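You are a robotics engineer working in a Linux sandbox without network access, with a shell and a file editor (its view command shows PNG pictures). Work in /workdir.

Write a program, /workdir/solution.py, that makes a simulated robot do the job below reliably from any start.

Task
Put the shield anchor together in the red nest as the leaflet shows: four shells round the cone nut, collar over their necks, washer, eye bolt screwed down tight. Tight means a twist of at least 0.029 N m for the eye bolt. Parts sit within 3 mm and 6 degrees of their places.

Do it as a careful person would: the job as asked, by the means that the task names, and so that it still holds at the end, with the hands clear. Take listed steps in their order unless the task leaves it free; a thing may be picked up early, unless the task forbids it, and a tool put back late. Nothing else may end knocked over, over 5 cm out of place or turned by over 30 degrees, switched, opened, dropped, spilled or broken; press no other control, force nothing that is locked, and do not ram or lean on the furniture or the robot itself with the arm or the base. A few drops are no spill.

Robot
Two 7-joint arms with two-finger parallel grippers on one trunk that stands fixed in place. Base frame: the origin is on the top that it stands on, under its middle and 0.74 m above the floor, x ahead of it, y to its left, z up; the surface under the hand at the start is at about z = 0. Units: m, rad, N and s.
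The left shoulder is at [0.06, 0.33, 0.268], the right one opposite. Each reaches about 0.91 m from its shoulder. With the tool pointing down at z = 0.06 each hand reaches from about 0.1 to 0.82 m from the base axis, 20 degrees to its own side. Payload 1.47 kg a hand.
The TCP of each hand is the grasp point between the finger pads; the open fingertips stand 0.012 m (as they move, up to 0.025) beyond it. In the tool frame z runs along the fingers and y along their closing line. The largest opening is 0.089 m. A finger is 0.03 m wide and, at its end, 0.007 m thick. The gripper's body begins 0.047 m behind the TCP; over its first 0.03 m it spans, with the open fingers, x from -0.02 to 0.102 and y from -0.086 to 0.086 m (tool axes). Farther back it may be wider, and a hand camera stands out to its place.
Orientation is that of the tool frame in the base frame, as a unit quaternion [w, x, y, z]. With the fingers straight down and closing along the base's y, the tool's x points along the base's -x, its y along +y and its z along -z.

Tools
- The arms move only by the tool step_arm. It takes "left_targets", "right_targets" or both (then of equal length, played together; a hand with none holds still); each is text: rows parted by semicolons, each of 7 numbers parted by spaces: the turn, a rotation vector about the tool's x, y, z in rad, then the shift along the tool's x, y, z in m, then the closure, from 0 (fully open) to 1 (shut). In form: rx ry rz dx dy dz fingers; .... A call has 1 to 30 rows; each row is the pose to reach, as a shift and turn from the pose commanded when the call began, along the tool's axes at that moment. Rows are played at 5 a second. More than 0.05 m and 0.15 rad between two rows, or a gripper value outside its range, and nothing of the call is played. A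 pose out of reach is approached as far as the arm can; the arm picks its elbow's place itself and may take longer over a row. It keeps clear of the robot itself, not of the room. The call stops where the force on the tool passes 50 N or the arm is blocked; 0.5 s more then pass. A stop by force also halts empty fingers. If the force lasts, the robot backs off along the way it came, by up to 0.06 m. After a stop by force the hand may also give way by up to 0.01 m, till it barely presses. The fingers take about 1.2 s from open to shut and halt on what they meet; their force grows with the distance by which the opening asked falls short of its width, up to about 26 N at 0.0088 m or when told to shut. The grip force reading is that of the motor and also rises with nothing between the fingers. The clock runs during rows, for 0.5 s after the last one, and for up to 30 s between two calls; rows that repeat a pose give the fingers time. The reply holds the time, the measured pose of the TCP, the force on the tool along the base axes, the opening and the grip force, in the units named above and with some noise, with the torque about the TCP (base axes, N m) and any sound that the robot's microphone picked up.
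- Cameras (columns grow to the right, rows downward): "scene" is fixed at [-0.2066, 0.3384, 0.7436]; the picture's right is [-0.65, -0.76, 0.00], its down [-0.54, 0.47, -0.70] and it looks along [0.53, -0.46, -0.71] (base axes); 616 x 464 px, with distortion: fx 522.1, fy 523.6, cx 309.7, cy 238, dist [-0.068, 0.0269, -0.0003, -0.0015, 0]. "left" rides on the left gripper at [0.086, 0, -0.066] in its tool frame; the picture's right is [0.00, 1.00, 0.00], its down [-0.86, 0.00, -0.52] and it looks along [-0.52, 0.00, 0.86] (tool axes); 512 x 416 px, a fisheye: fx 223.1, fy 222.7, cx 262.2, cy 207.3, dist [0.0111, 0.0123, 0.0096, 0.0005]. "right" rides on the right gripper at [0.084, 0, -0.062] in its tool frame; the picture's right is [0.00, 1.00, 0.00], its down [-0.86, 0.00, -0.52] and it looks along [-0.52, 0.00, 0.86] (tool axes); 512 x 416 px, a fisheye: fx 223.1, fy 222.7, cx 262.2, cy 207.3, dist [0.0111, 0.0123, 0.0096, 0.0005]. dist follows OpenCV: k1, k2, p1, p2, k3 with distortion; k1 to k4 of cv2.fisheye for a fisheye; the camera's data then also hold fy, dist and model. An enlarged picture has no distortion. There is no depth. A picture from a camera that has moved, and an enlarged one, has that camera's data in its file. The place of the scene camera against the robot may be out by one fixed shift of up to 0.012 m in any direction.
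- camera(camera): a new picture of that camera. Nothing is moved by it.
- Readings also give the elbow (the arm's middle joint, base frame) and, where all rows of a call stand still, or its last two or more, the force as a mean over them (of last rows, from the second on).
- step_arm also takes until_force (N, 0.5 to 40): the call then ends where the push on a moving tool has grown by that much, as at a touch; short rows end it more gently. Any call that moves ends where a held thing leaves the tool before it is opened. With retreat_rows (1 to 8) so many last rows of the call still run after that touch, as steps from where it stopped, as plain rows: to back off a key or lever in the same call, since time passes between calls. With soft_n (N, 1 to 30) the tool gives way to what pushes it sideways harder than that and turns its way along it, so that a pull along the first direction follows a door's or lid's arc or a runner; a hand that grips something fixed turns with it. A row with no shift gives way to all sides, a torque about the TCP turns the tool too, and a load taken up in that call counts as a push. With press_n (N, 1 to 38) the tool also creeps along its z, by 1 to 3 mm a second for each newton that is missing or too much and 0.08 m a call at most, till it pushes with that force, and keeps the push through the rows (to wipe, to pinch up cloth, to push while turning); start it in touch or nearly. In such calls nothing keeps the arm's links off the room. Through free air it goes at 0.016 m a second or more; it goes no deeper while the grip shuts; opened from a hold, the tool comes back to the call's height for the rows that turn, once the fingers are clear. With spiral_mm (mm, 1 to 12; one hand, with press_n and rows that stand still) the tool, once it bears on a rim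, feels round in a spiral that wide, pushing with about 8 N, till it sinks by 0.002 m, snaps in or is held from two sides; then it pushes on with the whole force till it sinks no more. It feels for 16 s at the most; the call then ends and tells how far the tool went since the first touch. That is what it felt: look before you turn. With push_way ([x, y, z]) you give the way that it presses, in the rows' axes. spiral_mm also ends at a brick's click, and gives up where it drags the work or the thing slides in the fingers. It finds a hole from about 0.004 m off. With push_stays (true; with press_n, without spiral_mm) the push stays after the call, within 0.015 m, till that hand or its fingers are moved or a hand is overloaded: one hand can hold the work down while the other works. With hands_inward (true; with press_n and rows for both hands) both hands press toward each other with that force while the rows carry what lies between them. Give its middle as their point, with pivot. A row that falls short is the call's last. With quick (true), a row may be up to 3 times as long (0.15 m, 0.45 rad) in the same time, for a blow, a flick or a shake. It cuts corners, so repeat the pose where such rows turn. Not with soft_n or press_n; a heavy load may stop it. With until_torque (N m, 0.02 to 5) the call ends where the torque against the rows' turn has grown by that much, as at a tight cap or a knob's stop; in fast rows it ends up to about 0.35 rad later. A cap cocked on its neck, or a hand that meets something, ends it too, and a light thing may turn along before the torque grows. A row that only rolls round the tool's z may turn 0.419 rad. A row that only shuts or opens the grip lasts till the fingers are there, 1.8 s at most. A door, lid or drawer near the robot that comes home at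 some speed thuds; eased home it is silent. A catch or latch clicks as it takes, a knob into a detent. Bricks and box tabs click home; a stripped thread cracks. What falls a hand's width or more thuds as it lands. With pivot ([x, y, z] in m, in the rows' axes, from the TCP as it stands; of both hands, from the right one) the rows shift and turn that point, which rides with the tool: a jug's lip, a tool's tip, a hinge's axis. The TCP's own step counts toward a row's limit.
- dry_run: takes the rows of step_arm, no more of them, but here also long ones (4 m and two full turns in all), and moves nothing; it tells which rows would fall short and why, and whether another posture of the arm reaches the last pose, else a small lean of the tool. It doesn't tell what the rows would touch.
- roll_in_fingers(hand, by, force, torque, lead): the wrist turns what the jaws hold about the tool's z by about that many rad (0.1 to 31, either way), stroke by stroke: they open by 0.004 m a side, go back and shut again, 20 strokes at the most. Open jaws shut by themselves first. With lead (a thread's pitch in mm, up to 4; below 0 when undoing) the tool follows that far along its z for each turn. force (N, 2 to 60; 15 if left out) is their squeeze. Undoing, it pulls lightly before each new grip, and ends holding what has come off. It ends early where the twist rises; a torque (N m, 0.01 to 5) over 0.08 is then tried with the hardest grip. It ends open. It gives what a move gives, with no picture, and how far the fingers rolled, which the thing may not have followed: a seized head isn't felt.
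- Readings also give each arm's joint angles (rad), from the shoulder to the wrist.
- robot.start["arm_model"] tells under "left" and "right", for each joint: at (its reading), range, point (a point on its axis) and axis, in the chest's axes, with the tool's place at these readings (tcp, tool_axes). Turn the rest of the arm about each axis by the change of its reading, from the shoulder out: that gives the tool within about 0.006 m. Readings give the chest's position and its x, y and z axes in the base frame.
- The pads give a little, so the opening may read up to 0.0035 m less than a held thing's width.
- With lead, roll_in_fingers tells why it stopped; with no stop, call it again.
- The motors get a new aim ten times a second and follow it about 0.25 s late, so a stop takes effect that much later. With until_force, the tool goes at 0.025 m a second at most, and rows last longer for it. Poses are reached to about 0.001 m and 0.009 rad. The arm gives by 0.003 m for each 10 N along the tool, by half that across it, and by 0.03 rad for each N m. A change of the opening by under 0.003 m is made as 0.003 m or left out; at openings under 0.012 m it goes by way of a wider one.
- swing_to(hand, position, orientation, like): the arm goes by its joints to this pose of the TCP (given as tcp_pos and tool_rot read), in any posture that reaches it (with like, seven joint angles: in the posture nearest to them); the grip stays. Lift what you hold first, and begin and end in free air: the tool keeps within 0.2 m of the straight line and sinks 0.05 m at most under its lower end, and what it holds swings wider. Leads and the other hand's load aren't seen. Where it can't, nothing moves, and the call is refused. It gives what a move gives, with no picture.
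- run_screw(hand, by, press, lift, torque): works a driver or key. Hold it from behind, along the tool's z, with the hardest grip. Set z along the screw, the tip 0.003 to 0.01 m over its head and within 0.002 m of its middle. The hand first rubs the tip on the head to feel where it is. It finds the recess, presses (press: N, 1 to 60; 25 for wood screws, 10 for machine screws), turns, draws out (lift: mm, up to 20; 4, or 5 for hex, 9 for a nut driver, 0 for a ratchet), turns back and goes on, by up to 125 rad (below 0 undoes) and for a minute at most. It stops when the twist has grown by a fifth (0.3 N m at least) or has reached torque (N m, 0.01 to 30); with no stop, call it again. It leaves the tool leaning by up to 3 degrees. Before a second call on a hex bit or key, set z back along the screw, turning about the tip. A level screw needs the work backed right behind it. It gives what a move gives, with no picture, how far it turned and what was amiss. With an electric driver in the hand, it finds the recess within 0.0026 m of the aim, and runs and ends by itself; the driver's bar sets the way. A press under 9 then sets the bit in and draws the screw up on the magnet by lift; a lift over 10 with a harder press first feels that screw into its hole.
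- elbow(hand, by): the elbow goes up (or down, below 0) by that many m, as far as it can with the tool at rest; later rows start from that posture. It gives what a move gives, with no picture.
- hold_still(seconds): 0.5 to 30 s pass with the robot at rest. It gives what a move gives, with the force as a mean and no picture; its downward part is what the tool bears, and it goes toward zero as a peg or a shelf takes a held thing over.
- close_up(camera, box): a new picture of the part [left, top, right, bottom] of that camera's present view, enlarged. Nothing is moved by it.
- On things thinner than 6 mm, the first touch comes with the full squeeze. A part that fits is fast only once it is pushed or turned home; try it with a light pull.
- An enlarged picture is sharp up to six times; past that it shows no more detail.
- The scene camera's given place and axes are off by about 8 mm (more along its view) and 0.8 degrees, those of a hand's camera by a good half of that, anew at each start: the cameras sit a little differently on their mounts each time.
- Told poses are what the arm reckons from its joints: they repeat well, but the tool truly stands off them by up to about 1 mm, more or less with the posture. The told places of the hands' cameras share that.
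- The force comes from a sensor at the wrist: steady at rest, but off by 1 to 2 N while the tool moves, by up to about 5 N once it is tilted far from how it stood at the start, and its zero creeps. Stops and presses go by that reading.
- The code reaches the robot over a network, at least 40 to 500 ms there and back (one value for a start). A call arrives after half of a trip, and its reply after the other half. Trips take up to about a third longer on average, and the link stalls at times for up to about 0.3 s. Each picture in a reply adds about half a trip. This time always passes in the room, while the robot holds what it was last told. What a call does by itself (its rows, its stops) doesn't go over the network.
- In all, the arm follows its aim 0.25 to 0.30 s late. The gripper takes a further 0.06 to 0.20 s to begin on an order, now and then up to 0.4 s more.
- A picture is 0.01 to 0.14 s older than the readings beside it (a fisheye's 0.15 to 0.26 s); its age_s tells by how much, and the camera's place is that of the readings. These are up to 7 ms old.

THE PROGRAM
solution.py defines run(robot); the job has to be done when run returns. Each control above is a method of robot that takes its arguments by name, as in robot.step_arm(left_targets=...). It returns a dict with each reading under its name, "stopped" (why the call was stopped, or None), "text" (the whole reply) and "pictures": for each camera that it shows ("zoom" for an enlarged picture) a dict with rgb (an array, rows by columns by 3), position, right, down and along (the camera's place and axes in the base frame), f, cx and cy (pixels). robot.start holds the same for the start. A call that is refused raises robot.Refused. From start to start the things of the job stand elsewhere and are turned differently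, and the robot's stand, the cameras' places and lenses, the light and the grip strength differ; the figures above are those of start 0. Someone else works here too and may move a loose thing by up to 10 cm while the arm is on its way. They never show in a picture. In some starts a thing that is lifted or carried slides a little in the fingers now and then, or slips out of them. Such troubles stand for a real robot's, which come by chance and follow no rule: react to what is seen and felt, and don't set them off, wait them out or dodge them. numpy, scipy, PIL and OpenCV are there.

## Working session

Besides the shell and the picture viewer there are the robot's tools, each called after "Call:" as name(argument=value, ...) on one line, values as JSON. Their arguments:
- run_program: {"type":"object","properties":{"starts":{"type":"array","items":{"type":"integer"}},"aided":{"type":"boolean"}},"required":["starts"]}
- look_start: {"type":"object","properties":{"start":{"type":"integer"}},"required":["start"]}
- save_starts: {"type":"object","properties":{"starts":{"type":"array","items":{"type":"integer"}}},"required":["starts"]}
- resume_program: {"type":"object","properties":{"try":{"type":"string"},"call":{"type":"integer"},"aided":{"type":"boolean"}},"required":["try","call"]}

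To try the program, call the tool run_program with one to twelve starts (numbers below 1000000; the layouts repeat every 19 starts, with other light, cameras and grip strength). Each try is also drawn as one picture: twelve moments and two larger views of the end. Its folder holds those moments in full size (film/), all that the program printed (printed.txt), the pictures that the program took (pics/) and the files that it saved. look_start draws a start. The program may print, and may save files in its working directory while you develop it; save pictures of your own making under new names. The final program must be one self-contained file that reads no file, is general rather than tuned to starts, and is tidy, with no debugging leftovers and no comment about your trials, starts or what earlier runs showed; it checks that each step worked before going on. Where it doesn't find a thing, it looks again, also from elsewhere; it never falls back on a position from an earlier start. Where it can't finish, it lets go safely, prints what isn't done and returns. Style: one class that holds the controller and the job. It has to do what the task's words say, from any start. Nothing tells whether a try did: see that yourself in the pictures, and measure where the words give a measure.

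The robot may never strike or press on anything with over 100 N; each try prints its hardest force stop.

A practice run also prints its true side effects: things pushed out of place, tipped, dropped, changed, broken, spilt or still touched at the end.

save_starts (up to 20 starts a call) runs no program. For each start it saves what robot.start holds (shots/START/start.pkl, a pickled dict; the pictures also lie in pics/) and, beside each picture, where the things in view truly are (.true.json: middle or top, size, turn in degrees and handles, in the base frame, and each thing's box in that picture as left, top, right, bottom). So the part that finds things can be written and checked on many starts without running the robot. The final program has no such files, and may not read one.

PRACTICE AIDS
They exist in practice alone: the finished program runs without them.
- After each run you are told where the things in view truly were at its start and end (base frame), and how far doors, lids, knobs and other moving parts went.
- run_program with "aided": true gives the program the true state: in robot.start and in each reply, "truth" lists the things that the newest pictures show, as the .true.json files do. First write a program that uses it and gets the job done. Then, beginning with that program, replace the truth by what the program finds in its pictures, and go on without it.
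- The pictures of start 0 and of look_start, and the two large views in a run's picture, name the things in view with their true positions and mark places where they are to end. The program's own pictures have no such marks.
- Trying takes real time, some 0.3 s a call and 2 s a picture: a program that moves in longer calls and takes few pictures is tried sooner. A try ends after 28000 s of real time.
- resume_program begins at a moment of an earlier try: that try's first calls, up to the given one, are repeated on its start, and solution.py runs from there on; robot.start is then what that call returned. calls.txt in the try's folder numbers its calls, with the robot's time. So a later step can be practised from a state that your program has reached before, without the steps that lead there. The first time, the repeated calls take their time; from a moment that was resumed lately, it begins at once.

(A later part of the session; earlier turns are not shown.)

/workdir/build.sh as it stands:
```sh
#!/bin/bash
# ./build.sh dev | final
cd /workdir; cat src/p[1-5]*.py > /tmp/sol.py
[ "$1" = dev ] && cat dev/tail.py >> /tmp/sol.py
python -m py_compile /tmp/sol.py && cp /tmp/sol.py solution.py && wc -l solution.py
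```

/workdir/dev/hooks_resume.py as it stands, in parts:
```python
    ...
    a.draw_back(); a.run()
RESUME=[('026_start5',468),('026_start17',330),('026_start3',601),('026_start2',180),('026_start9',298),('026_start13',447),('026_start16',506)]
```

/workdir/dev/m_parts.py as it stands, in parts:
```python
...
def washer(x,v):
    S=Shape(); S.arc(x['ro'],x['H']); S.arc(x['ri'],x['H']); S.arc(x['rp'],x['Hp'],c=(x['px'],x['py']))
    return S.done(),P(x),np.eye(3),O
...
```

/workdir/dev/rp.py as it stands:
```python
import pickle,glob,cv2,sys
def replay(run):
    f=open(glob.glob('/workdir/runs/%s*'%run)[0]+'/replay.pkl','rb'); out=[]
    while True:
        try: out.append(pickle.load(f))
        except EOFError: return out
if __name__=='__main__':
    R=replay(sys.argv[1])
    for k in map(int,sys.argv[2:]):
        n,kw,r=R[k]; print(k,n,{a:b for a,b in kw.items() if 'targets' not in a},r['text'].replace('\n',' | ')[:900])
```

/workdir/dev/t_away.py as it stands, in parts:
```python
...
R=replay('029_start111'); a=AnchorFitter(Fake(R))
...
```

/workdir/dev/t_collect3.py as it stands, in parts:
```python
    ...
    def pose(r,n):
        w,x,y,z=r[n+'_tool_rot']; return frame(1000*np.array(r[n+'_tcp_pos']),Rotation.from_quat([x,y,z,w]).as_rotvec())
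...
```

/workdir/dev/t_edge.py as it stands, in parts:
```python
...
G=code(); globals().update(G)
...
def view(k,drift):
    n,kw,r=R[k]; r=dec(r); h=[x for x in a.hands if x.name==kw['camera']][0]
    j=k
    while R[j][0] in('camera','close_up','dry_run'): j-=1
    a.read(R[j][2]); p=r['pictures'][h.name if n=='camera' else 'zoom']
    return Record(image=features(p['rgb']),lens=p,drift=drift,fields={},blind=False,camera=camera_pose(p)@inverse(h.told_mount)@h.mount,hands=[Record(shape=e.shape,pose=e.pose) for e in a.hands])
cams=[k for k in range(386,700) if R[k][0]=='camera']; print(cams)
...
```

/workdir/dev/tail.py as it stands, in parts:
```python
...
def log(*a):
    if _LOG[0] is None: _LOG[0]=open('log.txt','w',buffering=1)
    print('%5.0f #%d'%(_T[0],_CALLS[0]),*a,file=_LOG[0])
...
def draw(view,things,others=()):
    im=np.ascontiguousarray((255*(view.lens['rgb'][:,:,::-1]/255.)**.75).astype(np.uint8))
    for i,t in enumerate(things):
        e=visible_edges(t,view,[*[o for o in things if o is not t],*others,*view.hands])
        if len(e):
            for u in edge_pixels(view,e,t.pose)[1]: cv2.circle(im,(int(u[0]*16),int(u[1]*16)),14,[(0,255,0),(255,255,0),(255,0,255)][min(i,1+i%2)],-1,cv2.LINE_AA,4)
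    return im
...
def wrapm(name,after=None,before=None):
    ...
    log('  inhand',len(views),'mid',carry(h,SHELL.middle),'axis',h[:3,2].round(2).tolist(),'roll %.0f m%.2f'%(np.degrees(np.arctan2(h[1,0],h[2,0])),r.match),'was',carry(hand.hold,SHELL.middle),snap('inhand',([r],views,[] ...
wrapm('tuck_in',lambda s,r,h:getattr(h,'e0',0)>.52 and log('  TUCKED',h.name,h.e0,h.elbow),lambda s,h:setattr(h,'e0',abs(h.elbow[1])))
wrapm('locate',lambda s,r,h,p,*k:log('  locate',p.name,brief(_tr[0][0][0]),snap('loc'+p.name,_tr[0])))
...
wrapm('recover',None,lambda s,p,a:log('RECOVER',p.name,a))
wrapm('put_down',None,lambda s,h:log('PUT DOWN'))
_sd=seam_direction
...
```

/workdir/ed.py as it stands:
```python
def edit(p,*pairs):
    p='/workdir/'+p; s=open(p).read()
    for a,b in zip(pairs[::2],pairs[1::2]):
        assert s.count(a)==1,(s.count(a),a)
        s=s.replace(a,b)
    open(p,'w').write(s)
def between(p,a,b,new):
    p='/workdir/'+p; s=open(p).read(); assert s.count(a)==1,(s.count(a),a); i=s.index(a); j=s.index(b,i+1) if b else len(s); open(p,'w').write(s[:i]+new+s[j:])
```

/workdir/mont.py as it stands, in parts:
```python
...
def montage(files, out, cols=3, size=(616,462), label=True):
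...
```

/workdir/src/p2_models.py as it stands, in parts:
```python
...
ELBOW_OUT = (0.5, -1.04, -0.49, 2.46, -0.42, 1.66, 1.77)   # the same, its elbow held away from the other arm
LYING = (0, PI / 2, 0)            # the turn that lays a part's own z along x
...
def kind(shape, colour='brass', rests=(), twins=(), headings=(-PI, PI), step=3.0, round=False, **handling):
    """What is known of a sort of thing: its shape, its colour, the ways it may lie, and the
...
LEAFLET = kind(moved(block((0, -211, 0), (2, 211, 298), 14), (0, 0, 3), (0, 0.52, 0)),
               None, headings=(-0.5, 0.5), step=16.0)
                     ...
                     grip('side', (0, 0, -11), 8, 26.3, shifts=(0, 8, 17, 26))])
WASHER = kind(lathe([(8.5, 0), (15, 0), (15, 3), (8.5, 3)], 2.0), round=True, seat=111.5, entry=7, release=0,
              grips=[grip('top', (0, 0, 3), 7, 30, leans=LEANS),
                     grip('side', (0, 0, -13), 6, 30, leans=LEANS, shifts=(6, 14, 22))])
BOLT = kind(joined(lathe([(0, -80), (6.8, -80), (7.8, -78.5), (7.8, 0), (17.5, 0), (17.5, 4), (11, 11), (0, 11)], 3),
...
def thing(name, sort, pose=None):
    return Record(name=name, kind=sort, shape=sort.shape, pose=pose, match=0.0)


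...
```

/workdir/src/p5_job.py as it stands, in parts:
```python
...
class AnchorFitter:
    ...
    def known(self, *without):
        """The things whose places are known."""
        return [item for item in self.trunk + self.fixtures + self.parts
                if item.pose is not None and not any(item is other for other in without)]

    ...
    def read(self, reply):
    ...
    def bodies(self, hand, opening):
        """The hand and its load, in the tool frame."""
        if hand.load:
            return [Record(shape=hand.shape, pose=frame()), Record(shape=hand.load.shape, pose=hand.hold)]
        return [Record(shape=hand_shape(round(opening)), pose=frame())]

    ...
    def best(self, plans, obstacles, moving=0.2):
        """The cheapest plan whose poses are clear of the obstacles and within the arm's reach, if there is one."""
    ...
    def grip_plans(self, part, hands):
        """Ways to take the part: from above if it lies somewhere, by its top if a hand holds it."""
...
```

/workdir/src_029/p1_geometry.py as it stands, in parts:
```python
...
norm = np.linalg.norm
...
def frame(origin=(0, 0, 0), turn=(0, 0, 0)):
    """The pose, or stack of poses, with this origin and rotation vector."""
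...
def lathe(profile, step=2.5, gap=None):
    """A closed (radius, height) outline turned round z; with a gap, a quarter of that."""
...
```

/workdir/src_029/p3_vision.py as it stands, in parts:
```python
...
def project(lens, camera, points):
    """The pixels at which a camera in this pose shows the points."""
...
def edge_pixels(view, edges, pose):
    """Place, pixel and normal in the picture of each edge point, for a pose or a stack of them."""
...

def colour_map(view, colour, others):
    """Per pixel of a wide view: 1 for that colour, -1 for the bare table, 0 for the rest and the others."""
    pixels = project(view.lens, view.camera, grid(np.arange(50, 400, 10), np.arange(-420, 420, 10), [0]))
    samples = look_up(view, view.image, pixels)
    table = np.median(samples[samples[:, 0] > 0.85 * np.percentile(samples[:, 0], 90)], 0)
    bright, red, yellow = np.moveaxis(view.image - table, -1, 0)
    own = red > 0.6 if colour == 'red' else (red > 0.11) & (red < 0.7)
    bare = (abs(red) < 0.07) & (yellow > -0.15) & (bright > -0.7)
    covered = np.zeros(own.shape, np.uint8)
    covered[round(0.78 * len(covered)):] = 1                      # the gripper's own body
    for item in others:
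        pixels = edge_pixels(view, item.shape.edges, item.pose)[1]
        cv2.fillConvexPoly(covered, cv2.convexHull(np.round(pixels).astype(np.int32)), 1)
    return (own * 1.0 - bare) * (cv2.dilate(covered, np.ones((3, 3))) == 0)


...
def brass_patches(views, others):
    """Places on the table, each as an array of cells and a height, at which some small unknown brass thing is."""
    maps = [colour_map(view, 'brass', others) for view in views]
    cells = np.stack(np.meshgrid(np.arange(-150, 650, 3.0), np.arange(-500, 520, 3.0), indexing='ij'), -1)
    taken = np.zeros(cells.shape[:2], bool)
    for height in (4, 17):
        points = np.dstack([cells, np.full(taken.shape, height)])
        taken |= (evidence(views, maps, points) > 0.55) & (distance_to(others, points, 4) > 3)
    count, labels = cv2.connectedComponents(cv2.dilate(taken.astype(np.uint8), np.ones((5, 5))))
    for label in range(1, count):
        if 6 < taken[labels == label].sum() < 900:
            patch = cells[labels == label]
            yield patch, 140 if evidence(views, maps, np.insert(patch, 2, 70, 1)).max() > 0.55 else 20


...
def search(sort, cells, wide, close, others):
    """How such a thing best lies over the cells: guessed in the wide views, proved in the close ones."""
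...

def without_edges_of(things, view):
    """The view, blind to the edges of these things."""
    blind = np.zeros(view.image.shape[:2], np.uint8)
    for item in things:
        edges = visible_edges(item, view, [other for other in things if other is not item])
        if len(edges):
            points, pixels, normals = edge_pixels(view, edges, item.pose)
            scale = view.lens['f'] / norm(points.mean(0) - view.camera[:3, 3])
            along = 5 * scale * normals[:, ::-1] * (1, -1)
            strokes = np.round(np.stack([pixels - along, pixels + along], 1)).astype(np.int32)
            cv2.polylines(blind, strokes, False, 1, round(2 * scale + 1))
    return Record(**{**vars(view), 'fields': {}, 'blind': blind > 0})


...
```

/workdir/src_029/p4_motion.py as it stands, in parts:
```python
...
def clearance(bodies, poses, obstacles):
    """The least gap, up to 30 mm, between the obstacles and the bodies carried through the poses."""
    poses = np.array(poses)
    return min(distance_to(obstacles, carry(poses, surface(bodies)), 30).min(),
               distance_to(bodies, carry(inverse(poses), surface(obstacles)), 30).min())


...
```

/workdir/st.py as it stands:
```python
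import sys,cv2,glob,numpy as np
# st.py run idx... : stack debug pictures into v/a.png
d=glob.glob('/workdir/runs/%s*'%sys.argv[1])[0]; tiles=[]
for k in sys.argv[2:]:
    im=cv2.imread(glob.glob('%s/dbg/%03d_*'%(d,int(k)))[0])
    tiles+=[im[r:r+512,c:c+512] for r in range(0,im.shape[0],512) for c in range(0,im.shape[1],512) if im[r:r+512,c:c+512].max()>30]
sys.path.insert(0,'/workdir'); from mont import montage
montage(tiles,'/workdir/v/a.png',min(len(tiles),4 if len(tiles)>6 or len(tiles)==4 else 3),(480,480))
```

View /workdir/v/a.png

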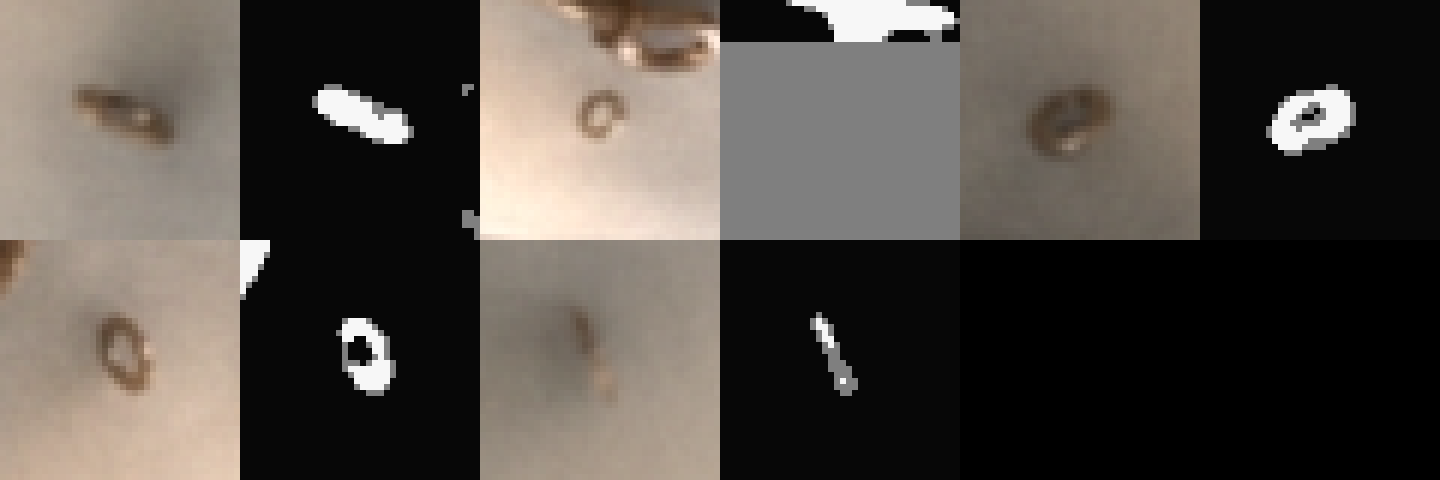

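```bash
cd /workdir; python - <<'EOF'
from ed import *
edit('src/p2_models.py',"""WASHER = kind(lathe([(8.5, 0), (15, 0), (15, 3), (8.5, 3)], 2.0), round=True, seat=111.5, entry=7, release=0,
""","""WASHER = kind(lathe([(8.5, 0), (15, 0), (15, 3), (8.5, 3)], 2.0),
              rests=[frame(), frame((-1.5, 0, 15), LYING)], round=True, seat=111.5, entry=7, release=0,
""")
edit('src/p3_vision.py',"for height in (4, 17):","for height in (4, 10, 17):")
edit('src/p3_vision.py',"""def without_edges_of(things, view):
    \"\"\"The view, blind to the edges of these things.\"\"\"
    blind = np.zeros(view.image.shape[:2], np.uint8)
    for item in things:
""","""def without_edges_of(things, view):
    \"\"\"The view, blind to the edges of these things and to what is drawn on the leaflet.\"\"\"
    blind = np.zeros(view.image.shape[:2], np.uint8)
    for item in things:
        if item.kind is LEAFLET:
            cover(blind, view, item)
""")
edit('src/p3_vision.py',"""    for item in others:
        pixels = edge_pixels(view, item.shape.edges, item.pose)[1]
        cv2.fillConvexPoly(covered, cv2.convexHull(np.round(pixels).astype(np.int32)), 1)
""","""    for item in others:
        cover(covered, view, item)
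""")
edit('src/p3_vision.py',"""def colour_map(view""","""def cover(mask, view, item):
    \"\"\"Fills in where the view shows the thing.\"\"\"
    pixels = edge_pixels(view, item.shape.edges, item.pose)[1]
    cv2.fillConvexPoly(mask, cv2.convexHull(np.round(pixels).astype(np.int32)), 1)


def colour_map(view""")
EOF
cat >> dev/t_edge.py <<'EOF'
tiles=[]
exec(open('/workdir/dev/tail.py').read().split('def draw(')[1].split('_last=')[0].join(['def draw(','']))
for s in range(0,18,6):
    wide=[view(k,.7) for k in cams[s:s+6]]
    k=cams[s+5]+1; close=[]
    while R[k][0]=='close_up':
        v=view(k,1.5); u=project(v.lens,v.camera,np.r_[W,10])
        if norm(u-np.array(v.image.shape[1::-1])/2)<60: close.append(v)
        k+=1
    c=[c for c,h in brass_patches(wide,a.known()) if norm(c.mean(0)-W)<20][0]
    for nm in('WASHER','COLLAR','NUT'):
        t0=time.time(); f=search(G[nm],c,wide,close,a.known())
        if f.match: print(nm,len(close),f.pose[:3,3],f.pose[:3,2],'m%.2f M%.2f'%(f.match,f.merit),'%.1fs'%(time.time()-t0))
        if nm=='WASHER': tiles+=[draw(v,[f]) for v in close]; best=f
montage(tiles,'/workdir/v/a.png',4,(360,360))
a.washer.pose=best.pose; a.read(R[432][2])
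P=a.grip_plans(a.washer,a.hands); P.sort(key=lambda p:p.cost)
for p in P[:6]: print(p.hand.name,p.end,round(p.cost,2),p.poses[-1][:3,3],p.poses[-1][:3,2],p.poses[-1][:3,1],p.opening,clearance(a.bodies(p.hand,p.opening),p.poses,a.known(a.washer)))
EOF
cd dev; python t_edge.py | tail -16
```

```text
  patch [ 235.85 -487.42] 1271 140
  patch [ 266.93 -116.44] 684 20
  patch [ 246.04 -230.27] 77 20
  patch [ 594.96 -492.61] 218 140
WASHER 3 [ 248.12 -235.21   15.07] [-0.42  0.91  0.  ] m0.73 M0.90 1.8s
COLLAR 3 [ 246.58 -220.25   13.11] [ 0.17 -0.99 -0.  ] m0.27 M0.39 0.8s
WASHER 3 [ 248.68 -233.26   14.89] [-0.42  0.91 -0.  ] m0.77 M1.24 1.9s
COLLAR 3 [ 244.81 -222.83   13.19] [ 0.37 -0.93 -0.  ] m0.35 M0.61 1.3s
WASHER 3 [ 248.67 -233.04   15.52] [-0.41  0.91 -0.  ] m0.92 M1.31 1.0s
COLLAR 3 [ 246.47 -221.59   13.08] [ 0.11 -0.99  0.  ] m0.30 M0.49 0.8s
right any 3.13 [ 256.2  -237.26   34.48] [-0.24 -0.11 -0.97] [ 0.88  0.4  -0.26] 45 30.0
right any 3.2 [ 251.58 -239.42   35.15] [ 0.  0. -1.] [0.91 0.41 0.  ] 45 30.0
right any 3.21 [ 254.84 -233.69   35.38] [-0.3   0.04 -0.95] [ 0.88  0.4  -0.26] 45 30.0
right any 3.25 [ 258.01 -240.63   35.4 ] [-0.17 -0.25 -0.95] [ 0.88  0.4  -0.26] 45 30.0
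right any 3.28 [ 250.   -235.89   36.09] [-0.07  0.14 -0.99] [ 0.91  0.41 -0.  ] 45 30.0
right any 3.3 [ 253.16 -242.84   36.1 ] [ 0.07 -0.15 -0.99] [ 0.91  0.41 -0.  ] 45 30.0
```

View /workdir/v/a.png

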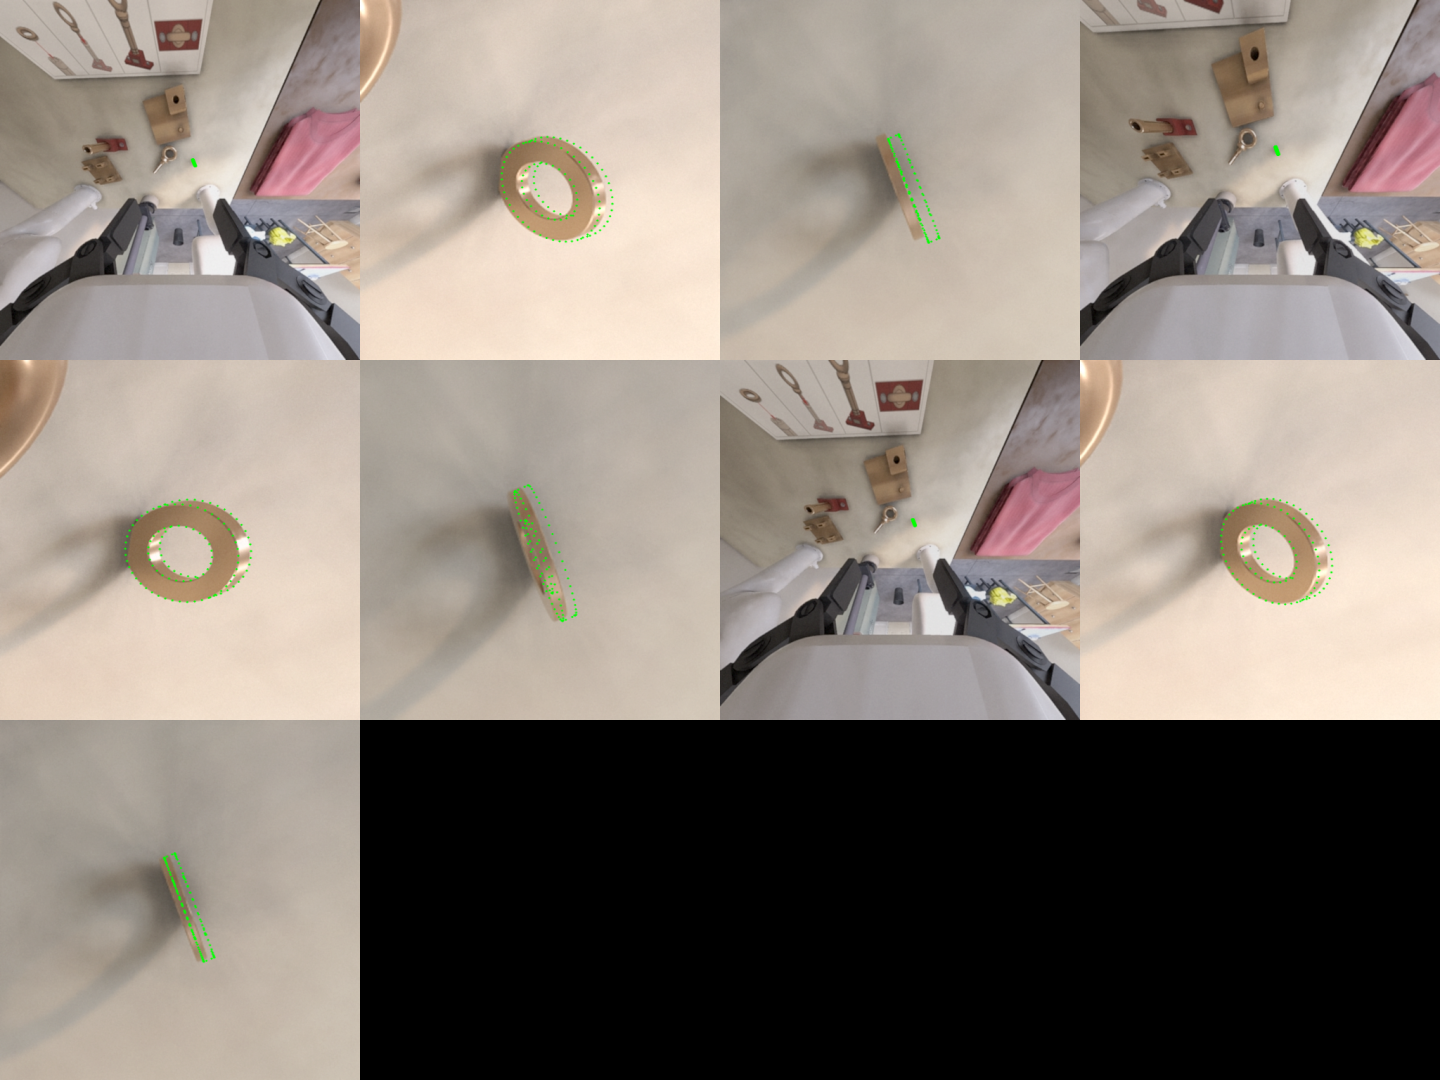

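```bash
cd /workdir; python - <<'EOF'
from ed import *
edit('dev/tail.py',"wrapm('put_down',None","wrapm('gather',lambda s,r,p:log('  gathered',r),lambda s,p:log('GATHER',p.name))\nwrapm('swing',None,lambda s,h,p:p is ELBOW_OUT and log('  ELBOW OUT',h.name))\nwrapm('set_fingers',lambda s,r,h,o:26<o<32 and h.pose[2,3]>100 and h.pose[2,3]<125 and log('  fingers',o,h.width,'F',h.force))\nwrapm('put_down',None")
edit('dev/tail.py',"""wrapm('tuck_in',lambda s,r,h:getattr(h,'e0',0)>.52 and log('  TUCKED',h.name,h.e0,h.elbow),lambda s,h:setattr(h,'e0',abs(h.elbow[1])))""",
"""wrapm('tuck_in',lambda s,r,h,*w:h.e0 is not h.elbow and log('  TUCKED',h.name,h.e0,h.elbow),lambda s,h,*w:setattr(h,'e0',h.elbow))""")
s=open('dev/hooks_resume.py').read()
s=s[:s.index('RESUME=[')]+"RESUME=[('029_start114',1117),('029_start100',265),('029_start111',368),('029_start112',243),('029_start101',386)]\n"
open('dev/hooks_resume.py','w').write(s)
EOF
ls runs/029_start112/*.pkl; cp dev/hooks_resume.py dev/hooks.py; ./build.sh dev; python dev/lint.py solution.py | grep -v "unused local" | head
```

```text
runs/029_start112/replay.pkl
runs/029_start112/state113.pkl
runs/029_start112/state155.pkl
runs/029_start112/state198.pkl
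runs/029_start112/state240.pkl
runs/029_start112/state4.pkl
runs/029_start112/state431.pkl
runs/029_start112/state463.pkl
runs/029_start112/state529.pkl
runs/029_start112/state72.pkl
1892 solution.py
undefined main run
unused globals {'_TRUTH', 'run'}
unused methods {'__init__', 'run'}
long lines 29 max 279
```

Call:
resume_program(try="029_start114", call=1117)

```text
start 114: the program ran to its end; ended at 2639 s after 352 calls; force stops 0; side effects: none; picture: runs/031_start114/film.png
truly, at the start (base frame, m): cone nut middle [0.356, 0.028, 0.018], turned 122.0 degrees; shield shell middle [0.215, 0.192, 0.06], turned 153.0 degrees; shield shell middle [0.186, 0.135, 0.06], turned 153.0 degrees; shield shell middle [0.275, 0.161, 0.06], turned 153.0 degrees; shield shell middle [0.246, 0.104, 0.06], turned 153.0 degrees; shield collar middle [0.273, -0.291, 0.006], turned 164.0 degrees; thick washer middle [0.188, -0.175, 0.025], turned -109.0 degrees; eye bolt middle [0.338, -0.046, 0.018], turned -61.0 degrees; shield anchor leaflet middle [0.542, -0.076, 0.133], turned -88.0 degrees; eye bolt holder middle [0.233, -0.155, 0.029], turned -109.0 degrees; shell holder middle [0.23, 0.148, 0.019], turned -117.0 degrees
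truly, at the end (base frame, m): shield shell middle [0.256, -0.006, 0.063], turned -177.0 degrees; shield shell middle [0.275, -0.005, 0.063], turned 0.0 degrees; shield shell middle [0.266, 0.004, 0.063], turned 89.0 degrees; shield shell middle [0.265, -0.015, 0.063], turned -88.0 degrees; shield collar middle [0.265, -0.005, 0.105], turned -85.0 degrees; thick washer middle [0.265, -0.005, 0.112], turned 62.0 degrees; eye bolt middle [0.265, -0.005, 0.107], turned 88.0 degrees; eye bolt holder middle [0.233, -0.155, 0.029], turned -109.0 degrees; shell holder middle [0.236, 0.15, 0.019], turned -129.0 degrees
The shield anchor is together and its eye bolt is tight.
t=2638 real=1563 cpu=94
```

```bash
cd /workdir; grep -v "dry:" runs/031_start114/log.txt | grep -v -E "search|SOUND|^ *[0-9]+ #[0-9]+ +(leaflet|nest \[|bolt holder|shell holder|cone nut \[|shell [0-9] \[|aloft)" | sed -E 's/ nest \[[^/]*\/[0-9]+//; s/ +/ /g' | cut -c1-170
```

```text
 0 #0 RESUMED 029_start114 1117
 0 #0 release right F [-0.1 0.1 0.5]
 2030 #5 INSTALL collar
 2030 #5 GATHER shell 4
 2032 #7 plan right cost 0.22 gap 30.0 elbow 333 fold 2.53 wrist 0.74 open 47 polar [383.6 57.7 115.8 -57.5 -0. -0. ]
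 2040 #12 sight shell 4 [266.2 -6.8 18.8] tilt(-0.3 1.6 +1) hd-2 m0.67/321 [1]
 2040 #12 tops [ 0.1 1.7 46.7]/0.20 [ 0.1 9.6 110.4]/0.65 [ -2.3 -13.5 108.1]/0.47 [ -9.1 1.2 110.6]/0.72
 2051 #18 fingers 26.92948113111195 26.9 F [0.2 0.1 0.2]
 2057 #21 fingers 26.92948113111195 26.9 F [-0.1 0. 0. ]
 2058 #22 release right F [ 0. -0.1 -0.2]
 2060 #26 sight shell 4 [266.7 -5.6 17.8] tilt(-0.2 0.3 +1) hd0 m0.83/359 [2]
 2060 #26 tops [ 0. 1.8 46.2]/0.00 [ -0. 8.1 108.7]/0.74 [ 0. -8.5 109.2]/0.88 [ -9.1 0.6 109.2]/0.82
 2060 #26 gathered True
 2060 #26 survey for collar
 2110 #60 collar [ 274.2 -291.7 2.7] tilt(-0.2 0.6 +1) hd0 m0.55/0
 2110 #60 washer [ 190. -176.6 23. ] tilt(0.2 0.3 +1) hd-109 m0.61/0
 2110 #60 eye bolt [340.5 -59.9 17.3] tilt(-58.9 -30.6 +0) hd-149 m0.54/0
 2139 #63 plan right cost 0.67 gap 17.9 elbow 315 fold 3.03 wrist 0.60 open 41 top polar [214.6 10.9 32.4 -40.6 5.4 6.9]
 2144 #65 locate collar [ 275.1 -292.2 2.6] tilt(0.5 -0.5 +1) hd-5 m0.84/165 [6]
 2144 #66 plan right cost 0.81 gap 17.3 elbow 315 fold 3.02 wrist 0.60 open 41 top polar [215.9 10.6 32.4 -45.2 7.1 6.9]
 2155 #73 locate collar [ 275.4 -292.8 2.6] tilt(1.3 -0.5 +1) hd-7 m0.66/158 [7]
 2165 #80 took collar top right w26.4
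 2165 #81 plan right cost 0.22 gap 30.0 elbow 312 fold 2.80 wrist 0.88 open 0 polar [382.1 58. 127.7 -72.8 8.8 2.7]
 2168 #83 plan left cost 1.39 gap 30.0 elbow 271 fold 2.48 wrist 1.29 open 89 polar [348.2 -25.7 271.2 85.7 -0. -0. ]
 2171 #87 sight collar [263.1 -4.2 129.2] tilt(-0.2 -0.1 +1) hd17 m0.80/200 slid [-1.7 1.4 -2.4 -0.3 0. 1.4] [8]
 2171 #87 tops [-0.7 3.4 46.3]/0.20 [ 0. 9.4 109.3]/0.80 [ -1.8 -7.5 109.1]/0.68 [ -8.7 1.5 109.2]/0.55 [ 9.2 1. 109.8]/0.63
 2179 #90 release right [266.4 -4.3 99.8] tilt(-0.2 0.1 +1) hd15 m0.80/200 F [ 0.3 -0.4 3.5]
 2182 #95 sight collar [266.2 -5.2 99.9] tilt(0.9 0.1 +1) hd15 m0.84/392 [9]
 2182 #95 tops [-0.9 3.4 46.3]/0.60 [ 0.1 9.4 109.1]/0.74 [ -1.4 -8. 109.1]/0.75 [ -9.1 0.6 109.2]/0.77 [ 9.1 0.9 109.6]/0.63
 2182 #95 INSTALL washer
 2193 #98 plan left cost 0.68 gap 8.4 elbow 303 fold 2.49 wrist 0.78 open 45 top polar [523. -75.6 44.6 11.5 -0. -0. ]
 2201 #101 locate washer [ 187.6 -176.6 23. ] tilt(0.2 0.5 +1) hd-110 m0.99/117 [10]
 2201 #102 plan left cost 0.67 gap 7.6 elbow 224 fold 2.00 wrist 0.77 open 45 top polar [522.5 -75.9 44.6 10.4 -0. -0. ]
 2212 #108 locate washer [ 188.3 -176.1 23. ] tilt(0.2 0.1 +1) hd-110 m0.94/110 [11]
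 2221 #115 took washer top left w30.0
 2221 #115 ELBOW OUT right
 2227 #119 plan left cost 0.19 gap 30.0 elbow 318 fold 2.45 wrist 0.84 open 0 polar [393.9 -58.4 131.4 73.4 -0. -0. ]
 2231 #121 plan right cost 1.38 gap 30.0 elbow 270 fold 2.48 wrist 1.30 open 89 polar [342.8 23.8 271.2 -83.8 -0. 0. ]
 2234 #125 sight washer [264.6 -6.5 135.9] tilt(1.4 1.0 +1) hd-29 m0.95/118 slid [-1.3 -2.7 -1.6 -1.6 1.1 1.2] [12]
 2234 #125 tops [-1.2 3.3 46.1]/1.00 [ -0.3 9.4 108.9]/0.79 [ -0.5 -8.7 109. ]/0.76 [ -9.2 0.5 109.1]/0.65 [ 9. 0. 109.]/0.96 [ 0.1 0.4 111.7]/0.77
 2242 #129 release left [265.3 -7. 110.3] tilt(0.3 -0.1 +1) hd-30 m0.95/118 F [-0.6 -0.2 0.9]
 2245 #134 sight washer [267.3 -7.1 111.7] tilt(-0.2 -0.6 +1) hd-28 m0.80/325 [13]
 2245 #134 tops [-1.4 3.1 46. ]/0.80 [ -0.7 10. 108.7]/0.74 [ -0.3 -8.5 109. ]/0.88 [ -8.8 0.5 109.1]/0.59 [ 8.8 0.1 108.9]/0.92 [ 0.3 0.5 111.8]/0.75
 2245 #134 INSTALL eye bolt
 2245 #134 GATHER washer
 2257 #137 plan right cost 0.22 gap 30.0 elbow 334 fold 2.53 wrist 0.74 open 51 polar [383.3 57.5 115.5 -57.2 -0. -0. ]
 2264 #142 sight washer [267.3 -5. 111.8] tilt(-0.3 0.3 +1) hd-30 m0.80/307 [14]
 2264 #142 tops [-0.8 3.2 46.2]/0.71 [ -0.1 10.7 109.3]/0.82 [ 0.2 -9.6 109.4]/0.47 [ -9.2 0.6 109.3]/0.84 [ 8.9 1.1 109. ]/0.77 [ 0.2 0.4 112.1]/0.69
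 2278 #150 fingers 31.4 31.7 F [0.1 0. 0.1]
 2286 #155 fingers 31.4 31.7 F [0.2 0. 0.4]
 2288 #156 release right F [0.2 0.1 0.5]
 2290 #160 sight washer [268.5 -4.6 112.3] tilt(0.3 0.2 +1) hd-31 m0.61/317 [15]
 2290 #160 tops [-0.8 2.7 45.8]/0.44 [ -0. 8.4 109.3]/0.74 [ -0.2 -8.6 109.4]/0.66 [ -9. -0.5 109. ]/0.75 [ 9. 0.1 109. ]/0.65 [ -0. -0.1 111.9]/0.66
 2290 #160 gathered True
 2299 #163 plan left cost 0.58 gap 16.2 elbow 315 fold 2.49 wrist 0.61 open 30 side polar [483.1 -51.9 32.6 -97.4 0. 0. ]
 2309 #166 locate eye bolt [336.7 -59.2 17.4] tilt(-59.0 -30.5 +0) hd-149 m0.68/186 [16]
 2309 #167 plan left cost 0.60 gap 16.7 elbow 272 fold 2.20 wrist 0.61 open 30 side polar [480.7 -51.3 33.1 -98.1 0. 0. ]
 2320 #174 locate eye bolt [337.9 -59.3 17.3] tilt(-59.1 -30.5 +0) hd-149 m0.71/174 [17]
 2330 #181 took eye bolt side left w14.9
 2330 #182 plan left cost 0.88 gap 30.0 elbow 331 fold 2.57 wrist 0.60 open 0 polar [422.5 -39.9 200. -57.5 -75.9 -48.3]
 2335 #184 plan right cost 0.68 gap 9.3 elbow 285 fold 2.45 wrist 1.40 open 27 top polar [416.4 41.9 287.8 -79.7 -6.3 6.9]
 2339 #188 locate eye bolt [369. -65.2 229. ] tilt(0.7 4.8 +1) hd-42 m0.78/323 [18]
 2339 #189 plan right cost 0.81 gap 16.4 elbow 285 fold 2.04 wrist 1.35 open 27 top polar [410.8 41.1 289.7 -82.8 -3.1 3.7]
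 2346 #196 locate eye bolt [368.2 -64.8 228.5] tilt(-0.1 4.7 +1) hd-42 m0.71/287 [19]
 2351 #199 release left [368.2 -64.7 228.5] tilt(-0.1 4.7 +1) hd-42 m0.54/0 F [ 2.9 1.3 -1.3]
 2355 #201 took eye bolt top right w12.5
 2364 #205 plan right cost 0.28 gap 30.0 elbow 307 fold 2.44 wrist 1.01 open 0 polar [382.9 57.9 186.8 -42.3 -0. 0. ]
 2368 #207 plan left cost 1.39 gap 30.0 elbow 267 fold 2.48 wrist 1.30 open 89 polar [345.2 -25.7 271.2 85.7 -0. -0. ]
 2370 #212 sight eye bolt [269.2 -4.4 217.7] tilt(-0.4 -0.5 +1) hd15 m0.75/365 slid [ 0.5 0.5 0.6 0.3 -0.6 -0.4] [20]
 2370 #212 tops [ 1.6 3.6 46.5]/0.74 [ 2.9 9.8 110. ]/0.74 [ 2.1 -8.3 109.9]/0.66 [ -7.3 1. 109.6]/0.59 [ 9.8 -0. 109.8]/0.74 [ 2. 1.3 112.7]/0.48 [ 2.3 -0.1 115.3]/0.74
 2387 #217 release right [266.1 -4.6 128.1] tilt(0.1 0.1 +1) hd15 m0.75/365 F [0. 0. 2.3]
 2390 #223 sight eye bolt [266.2 -4.9 128.1] tilt(0.2 0.2 +1) hd15 m0.82/341 [21]
 2390 #223 tops [ 2. 4.1 46.2]/0.70 [ 1.7 9.4 109.7]/0.84 [ 1. -8.8 109.7]/0.77 [ -8.7 1.9 109.3]/0.62 [ 9.4 -0.6 109.6]/0.71 [ 1.4 0.4 112.7]/0.36 [ 0.3 -0.2 115.4]/0.71
 2404 #226 plan left cost 0.22 gap 30.0 elbow 318 fold 2.49 wrist 0.97 open 75 polar [393.3 -58.4 187.1 73.1 -0. -0. ]
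 2408 #231 sight eye bolt [265.5 -7.1 128. ] tilt(0.6 0.3 +1) hd15 m0.79/384 [22]
 2408 #231 tops [ 2.6 4.1 45.9]/0.90 [ 0.5 9.5 109.5]/0.81 [ -0.6 -9.2 109.4]/0.82 [ -8.6 1.9 109.1]/0.81 [ 8.9 -0.3 109.4]/0.82 [ 0.5 0.5 112.5]/0.80 [ 0.3 0. 115.1]/0.7
 2408 #231 GAP 11.93
 2417 #236 sight eye bolt [265.2 -6.9 127.9] tilt(0.4 0.1 +1) hd16 m0.78/358 [23]
 2417 #236 tops [ 3.1 4.1 45.8]/0.81 [ 0.3 9.4 109.6]/0.84 [ -0.7 -9.3 109.3]/0.87 [ -8.3 1.9 109.1]/0.86 [ 8.9 -0.3 109.3]/0.81 [ 0.6 0.5 112.5]/0.62 [ 0.3 0.3 114.9]/0.
 2417 #236 GAP 11.90
 2489 #264 turned 1170 (2.0,) {} twist 0.01 F [-0.2 0. -0.2]
 2489 #268 sight eye bolt [264.3 -6.8 121.2] tilt(0.1 -0.4 +1) hd-74 m0.70/345 [24]
 2489 #268 tops [ 2.7 3.6 46.2]/0.92 [ 0.3 9.3 110. ]/0.00 [ -0.7 -10.1 109.7]/0.67 [ -9. 1.4 109.6]/0.74 [ 9.2 -1.4 109.5]/0.95 [ 1.3 -0. 112.7]/0.43 [ 1.4 0.4 115.4]/0.
 2489 #268 GAP 5.73
 2560 #296 turned 1121 (2.0,) {} twist 0.019999999999999997 F [-0.4 -0.2 -0.3]
 2560 #300 sight eye bolt [263.8 -6.5 115.8] tilt(0.2 -0.0 +1) hd-116 m0.74/362 [25]
 2560 #300 tops [ 2.8 3.6 46.3]/0.00 [ 0.4 9.2 110.1]/0.00 [ 0.2 -9.7 109.8]/0.53 [ -9.4 1.2 109.7]/0.34 [ 9.6 -0.9 109.6]/0.70 [ 0.4 -0.8 112.6]/0.47 [ 1.4 0.2 115.5]/0.
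 2560 #300 GAP 0.50
 2574 #304 turned 26 () {'press': 12} twist 0.12000000000000001 F [-0.3 -0.2 -0.1]
 2583 #308 turned 26 () {'press': 12} twist 0.12 F [-0.3 0. -0.2]
 2591 #312 turned 26 () {'press': 12} twist 0.18 F [-0.2 0. 0. ]
 2593 #314 seam 17.5 0.99
 2595 #316 seam 35.9 1.00
 2596 #318 seam 35.6 1.00
 2598 #320 seam 32.4 1.00
 2598 #320 SEAMS -14.3 [26]
 2605 #324 turned 75 () {} twist 0.01 F [-0.1 -0.1 -0.1]
 2607 #326 seam 48.9 1.00
 2608 #328 seam 51.5 1.00
 2610 #330 seam 48.8 1.00
 2611 #332 seam 48.5 1.00
 2611 #332 SEAMS 4.1 [27]
 2618 #336 turned 4 () {} twist 0.019999999999999997 F [-0.1 -0.3 -0.3]
 2620 #338 seam 45.9 1.00
 2621 #340 seam 47.9 1.00
 2623 #342 seam 46.6 1.00
 2624 #344 seam 44.8 1.00
 2624 #344 SEAMS 1.0 [28]
 2624 #348 sight eye bolt [265.7 -6.6 115.5] tilt(0.8 0.5 +1) hd-92 m0.76/410 [29]
 2624 #348 tops [ 3.3 3.6 46. ]/0.71 [ 1.3 9.1 109.9]/0.78 [ -0.4 -9.1 109.5]/0.85 [ -8.9 0.2 109.5]/0.72 [ 9. 0.5 109.3]/0.88 [ 0.2 -0.7 112.4]/0.32 [ 1.8 0.4 115.2]/0.3
 2624 #348 GAP -0.14
 2624 #348 release left F [-0.4 0.1 0.1]
 2632 #349 release left F [-0.3 0.1 -0.1]
```

```bash
cd /workdir; grep -E "sight" runs/031_start114/log.txt | sed -E 's/ +/ /g' | cut -c1-170 | head -16; python dev/rp.py 031_start114 147 148 149 150 151 152 153 154 155 | grep -o -E "^[0-9]+ |right_tcp_pos[^|]*|right_wrist_force[^|]*|right_gripper_width[^|]*|right_tool_rot[^|]*" | tr '\n' ' ' | sed 's/ \([0-9]\{3\}\) /\n\1 /g'; python st.py 031_start114 14 15
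```

```text
 2040 #12 sight shell 4 [266.2 -6.8 18.8] tilt(-0.3 1.6 +1) hd-2 m0.67/321 nest [265.4 -5.3 -0.3] tilt(-0.1 0.1 +1) hd-0 m0.58/317 [1]
 2060 #26 sight shell 4 [266.7 -5.6 17.8] tilt(-0.2 0.3 +1) hd0 m0.83/359 nest [265.9 -5.2 0.3] tilt(0.0 0.1 +1) hd-0 m0.78/406 [2]
 2171 #87 sight collar [263.1 -4.2 129.2] tilt(-0.2 -0.1 +1) hd17 m0.80/200 nest [266.3 -5.1 0.2] tilt(0.1 0.1 +1) hd-0 m0.80/447 slid [-1.7 1.4 -2.4 -0.3 0. 1.4] [8]
 2182 #95 sight collar [266.2 -5.2 99.9] tilt(0.9 0.1 +1) hd15 m0.84/392 nest [266.3 -5.6 0.3] tilt(0.1 0.1 +1) hd-0 m0.77/431 [9]
 2234 #125 sight washer [264.6 -6.5 135.9] tilt(1.4 1.0 +1) hd-29 m0.95/118 nest [265.1 -7. 0.5] tilt(0.1 0.1 +1) hd0 m0.74/441 slid [-1.3 -2.7 -1.6 -1.6 1.1 1.2] [12]
 2245 #134 sight washer [267.3 -7.1 111.7] tilt(-0.2 -0.6 +1) hd-28 m0.80/325 nest [265.5 -7.1 0.5] tilt(0.1 0.1 +1) hd0 m0.78/453 [13]
 2264 #142 sight washer [267.3 -5. 111.8] tilt(-0.3 0.3 +1) hd-30 m0.80/307 nest [265.5 -5. 0.3] tilt(0.1 0.1 +1) hd-0 m0.90/268 [14]
 2290 #160 sight washer [268.5 -4.6 112.3] tilt(0.3 0.2 +1) hd-31 m0.61/317 nest [266.6 -4.4 0.8] tilt(0.2 0.1 +1) hd-0 m0.68/401 [15]
 2370 #212 sight eye bolt [269.2 -4.4 217.7] tilt(-0.4 -0.5 +1) hd15 m0.75/365 nest [266. -5. 0.1] tilt(0.1 0.1 +1) hd-0 m0.79/591 slid [ 0.5 0.5 0.6 0.3 -0.6 -0.4] [20]
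 2390 #223 sight eye bolt [266.2 -4.9 128.1] tilt(0.2 0.2 +1) hd15 m0.82/341 nest [266.2 -4.9 0.3] tilt(0.1 0.1 +1) hd-0 m0.75/695 [21]
 2408 #231 sight eye bolt [265.5 -7.1 128. ] tilt(0.6 0.3 +1) hd15 m0.79/384 nest [265.6 -7.3 0.6] tilt(0.1 0.1 +1) hd0 m0.80/606 [22]
 2417 #236 sight eye bolt [265.2 -6.9 127.9] tilt(0.4 0.1 +1) hd16 m0.78/358 nest [265.2 -7.2 0.5] tilt(0.1 0.1 +1) hd0 m0.77/551 [23]
 2489 #268 sight eye bolt [264.3 -6.8 121.2] tilt(0.1 -0.4 +1) hd-74 m0.70/345 nest [263.6 -7.1 -0. ] tilt(0.1 0.1 +1) hd0 m0.88/473 [24]
 2560 #300 sight eye bolt [263.8 -6.5 115.8] tilt(0.2 -0.0 +1) hd-116 m0.74/362 nest [263.1 -6.1 -0.2] tilt(0.2 0.1 +1) hd0 m0.79/554 [25]
 2624 #348 sight eye bolt [265.7 -6.6 115.5] tilt(0.8 0.5 +1) hd-92 m0.76/410 nest [265.6 -6.5 0.2] tilt(0.1 0.1 +1) hd0 m0.80/590 [29]
147  right_tcp_pos: [0.2653, -0.0047, 0.1153]  right_tool_rot: [-0.002, 0.708, 0.706, 0.003]  right_wrist_force: [0.4, 0.0, 0.1]  right_gripper_width: 0.0516 
148  right_tcp_pos: [0.2664, -0.0047, 0.1163]  right_tool_rot: [0.001, 0.705, 0.709, -0.001]  right_wrist_force: [0.2, -0.1, 0.4]  right_gripper_width: 0.0516 
149  right_tcp_pos: [0.2653, -0.0044, 0.1151]  right_tool_rot: [-0.002, 0.708, 0.706, 0.003]  right_wrist_force: [0.1, -0.1, 0.2]  right_gripper_width: 0.0516 
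150  right_tcp_pos: [0.2653, -0.0044, 0.1151]  right_tool_rot: [-0.002, 0.708, 0.706, 0.003]  right_wrist_force: [0.1, 0.0, 0.1]  right_gripper_width: 0.0317 
151  right_tcp_pos: [0.2653, -0.0044, 0.1151]  right_tool_rot: [-0.002, 0.708, 0.706, 0.003]  right_wrist_force: [0.2, 0.1, 0.3]  right_gripper_width: 0.0516 
152  right_tcp_pos: [0.2658, -0.0047, 0.1154]  right_tool_rot: [0.002, 1.0, -0.003, 0.002]  right_wrist_force: [0.1, 0.0, 0.0]  right_gripper_width: 0.0516 
153  right_tcp_pos: [0.2648, -0.0047, 0.1151]  right_tool_rot: [0.0, 1.0, 0.002, -0.003]  right_wrist_force: [0.2, -0.1, 0.2]  right_gripper_width: 0.0516 
154  right_tcp_pos: [0.2662, -0.0043, 0.1159]  right_tool_rot: [0.002, 1.0, -0.002, 0.001]  right_wrist_force: [0.2, 0.0, 0.4]  right_gripper_width: 0.0516 
155  right_tcp_pos: [0.2662, -0.0044, 0.1159]  right_tool_rot: [0.002, 1.0, -0.002, 0.001]  right_wrist_force: [0.2, 0.0, 0.4]  right_gripper_width: 0.0317  
```

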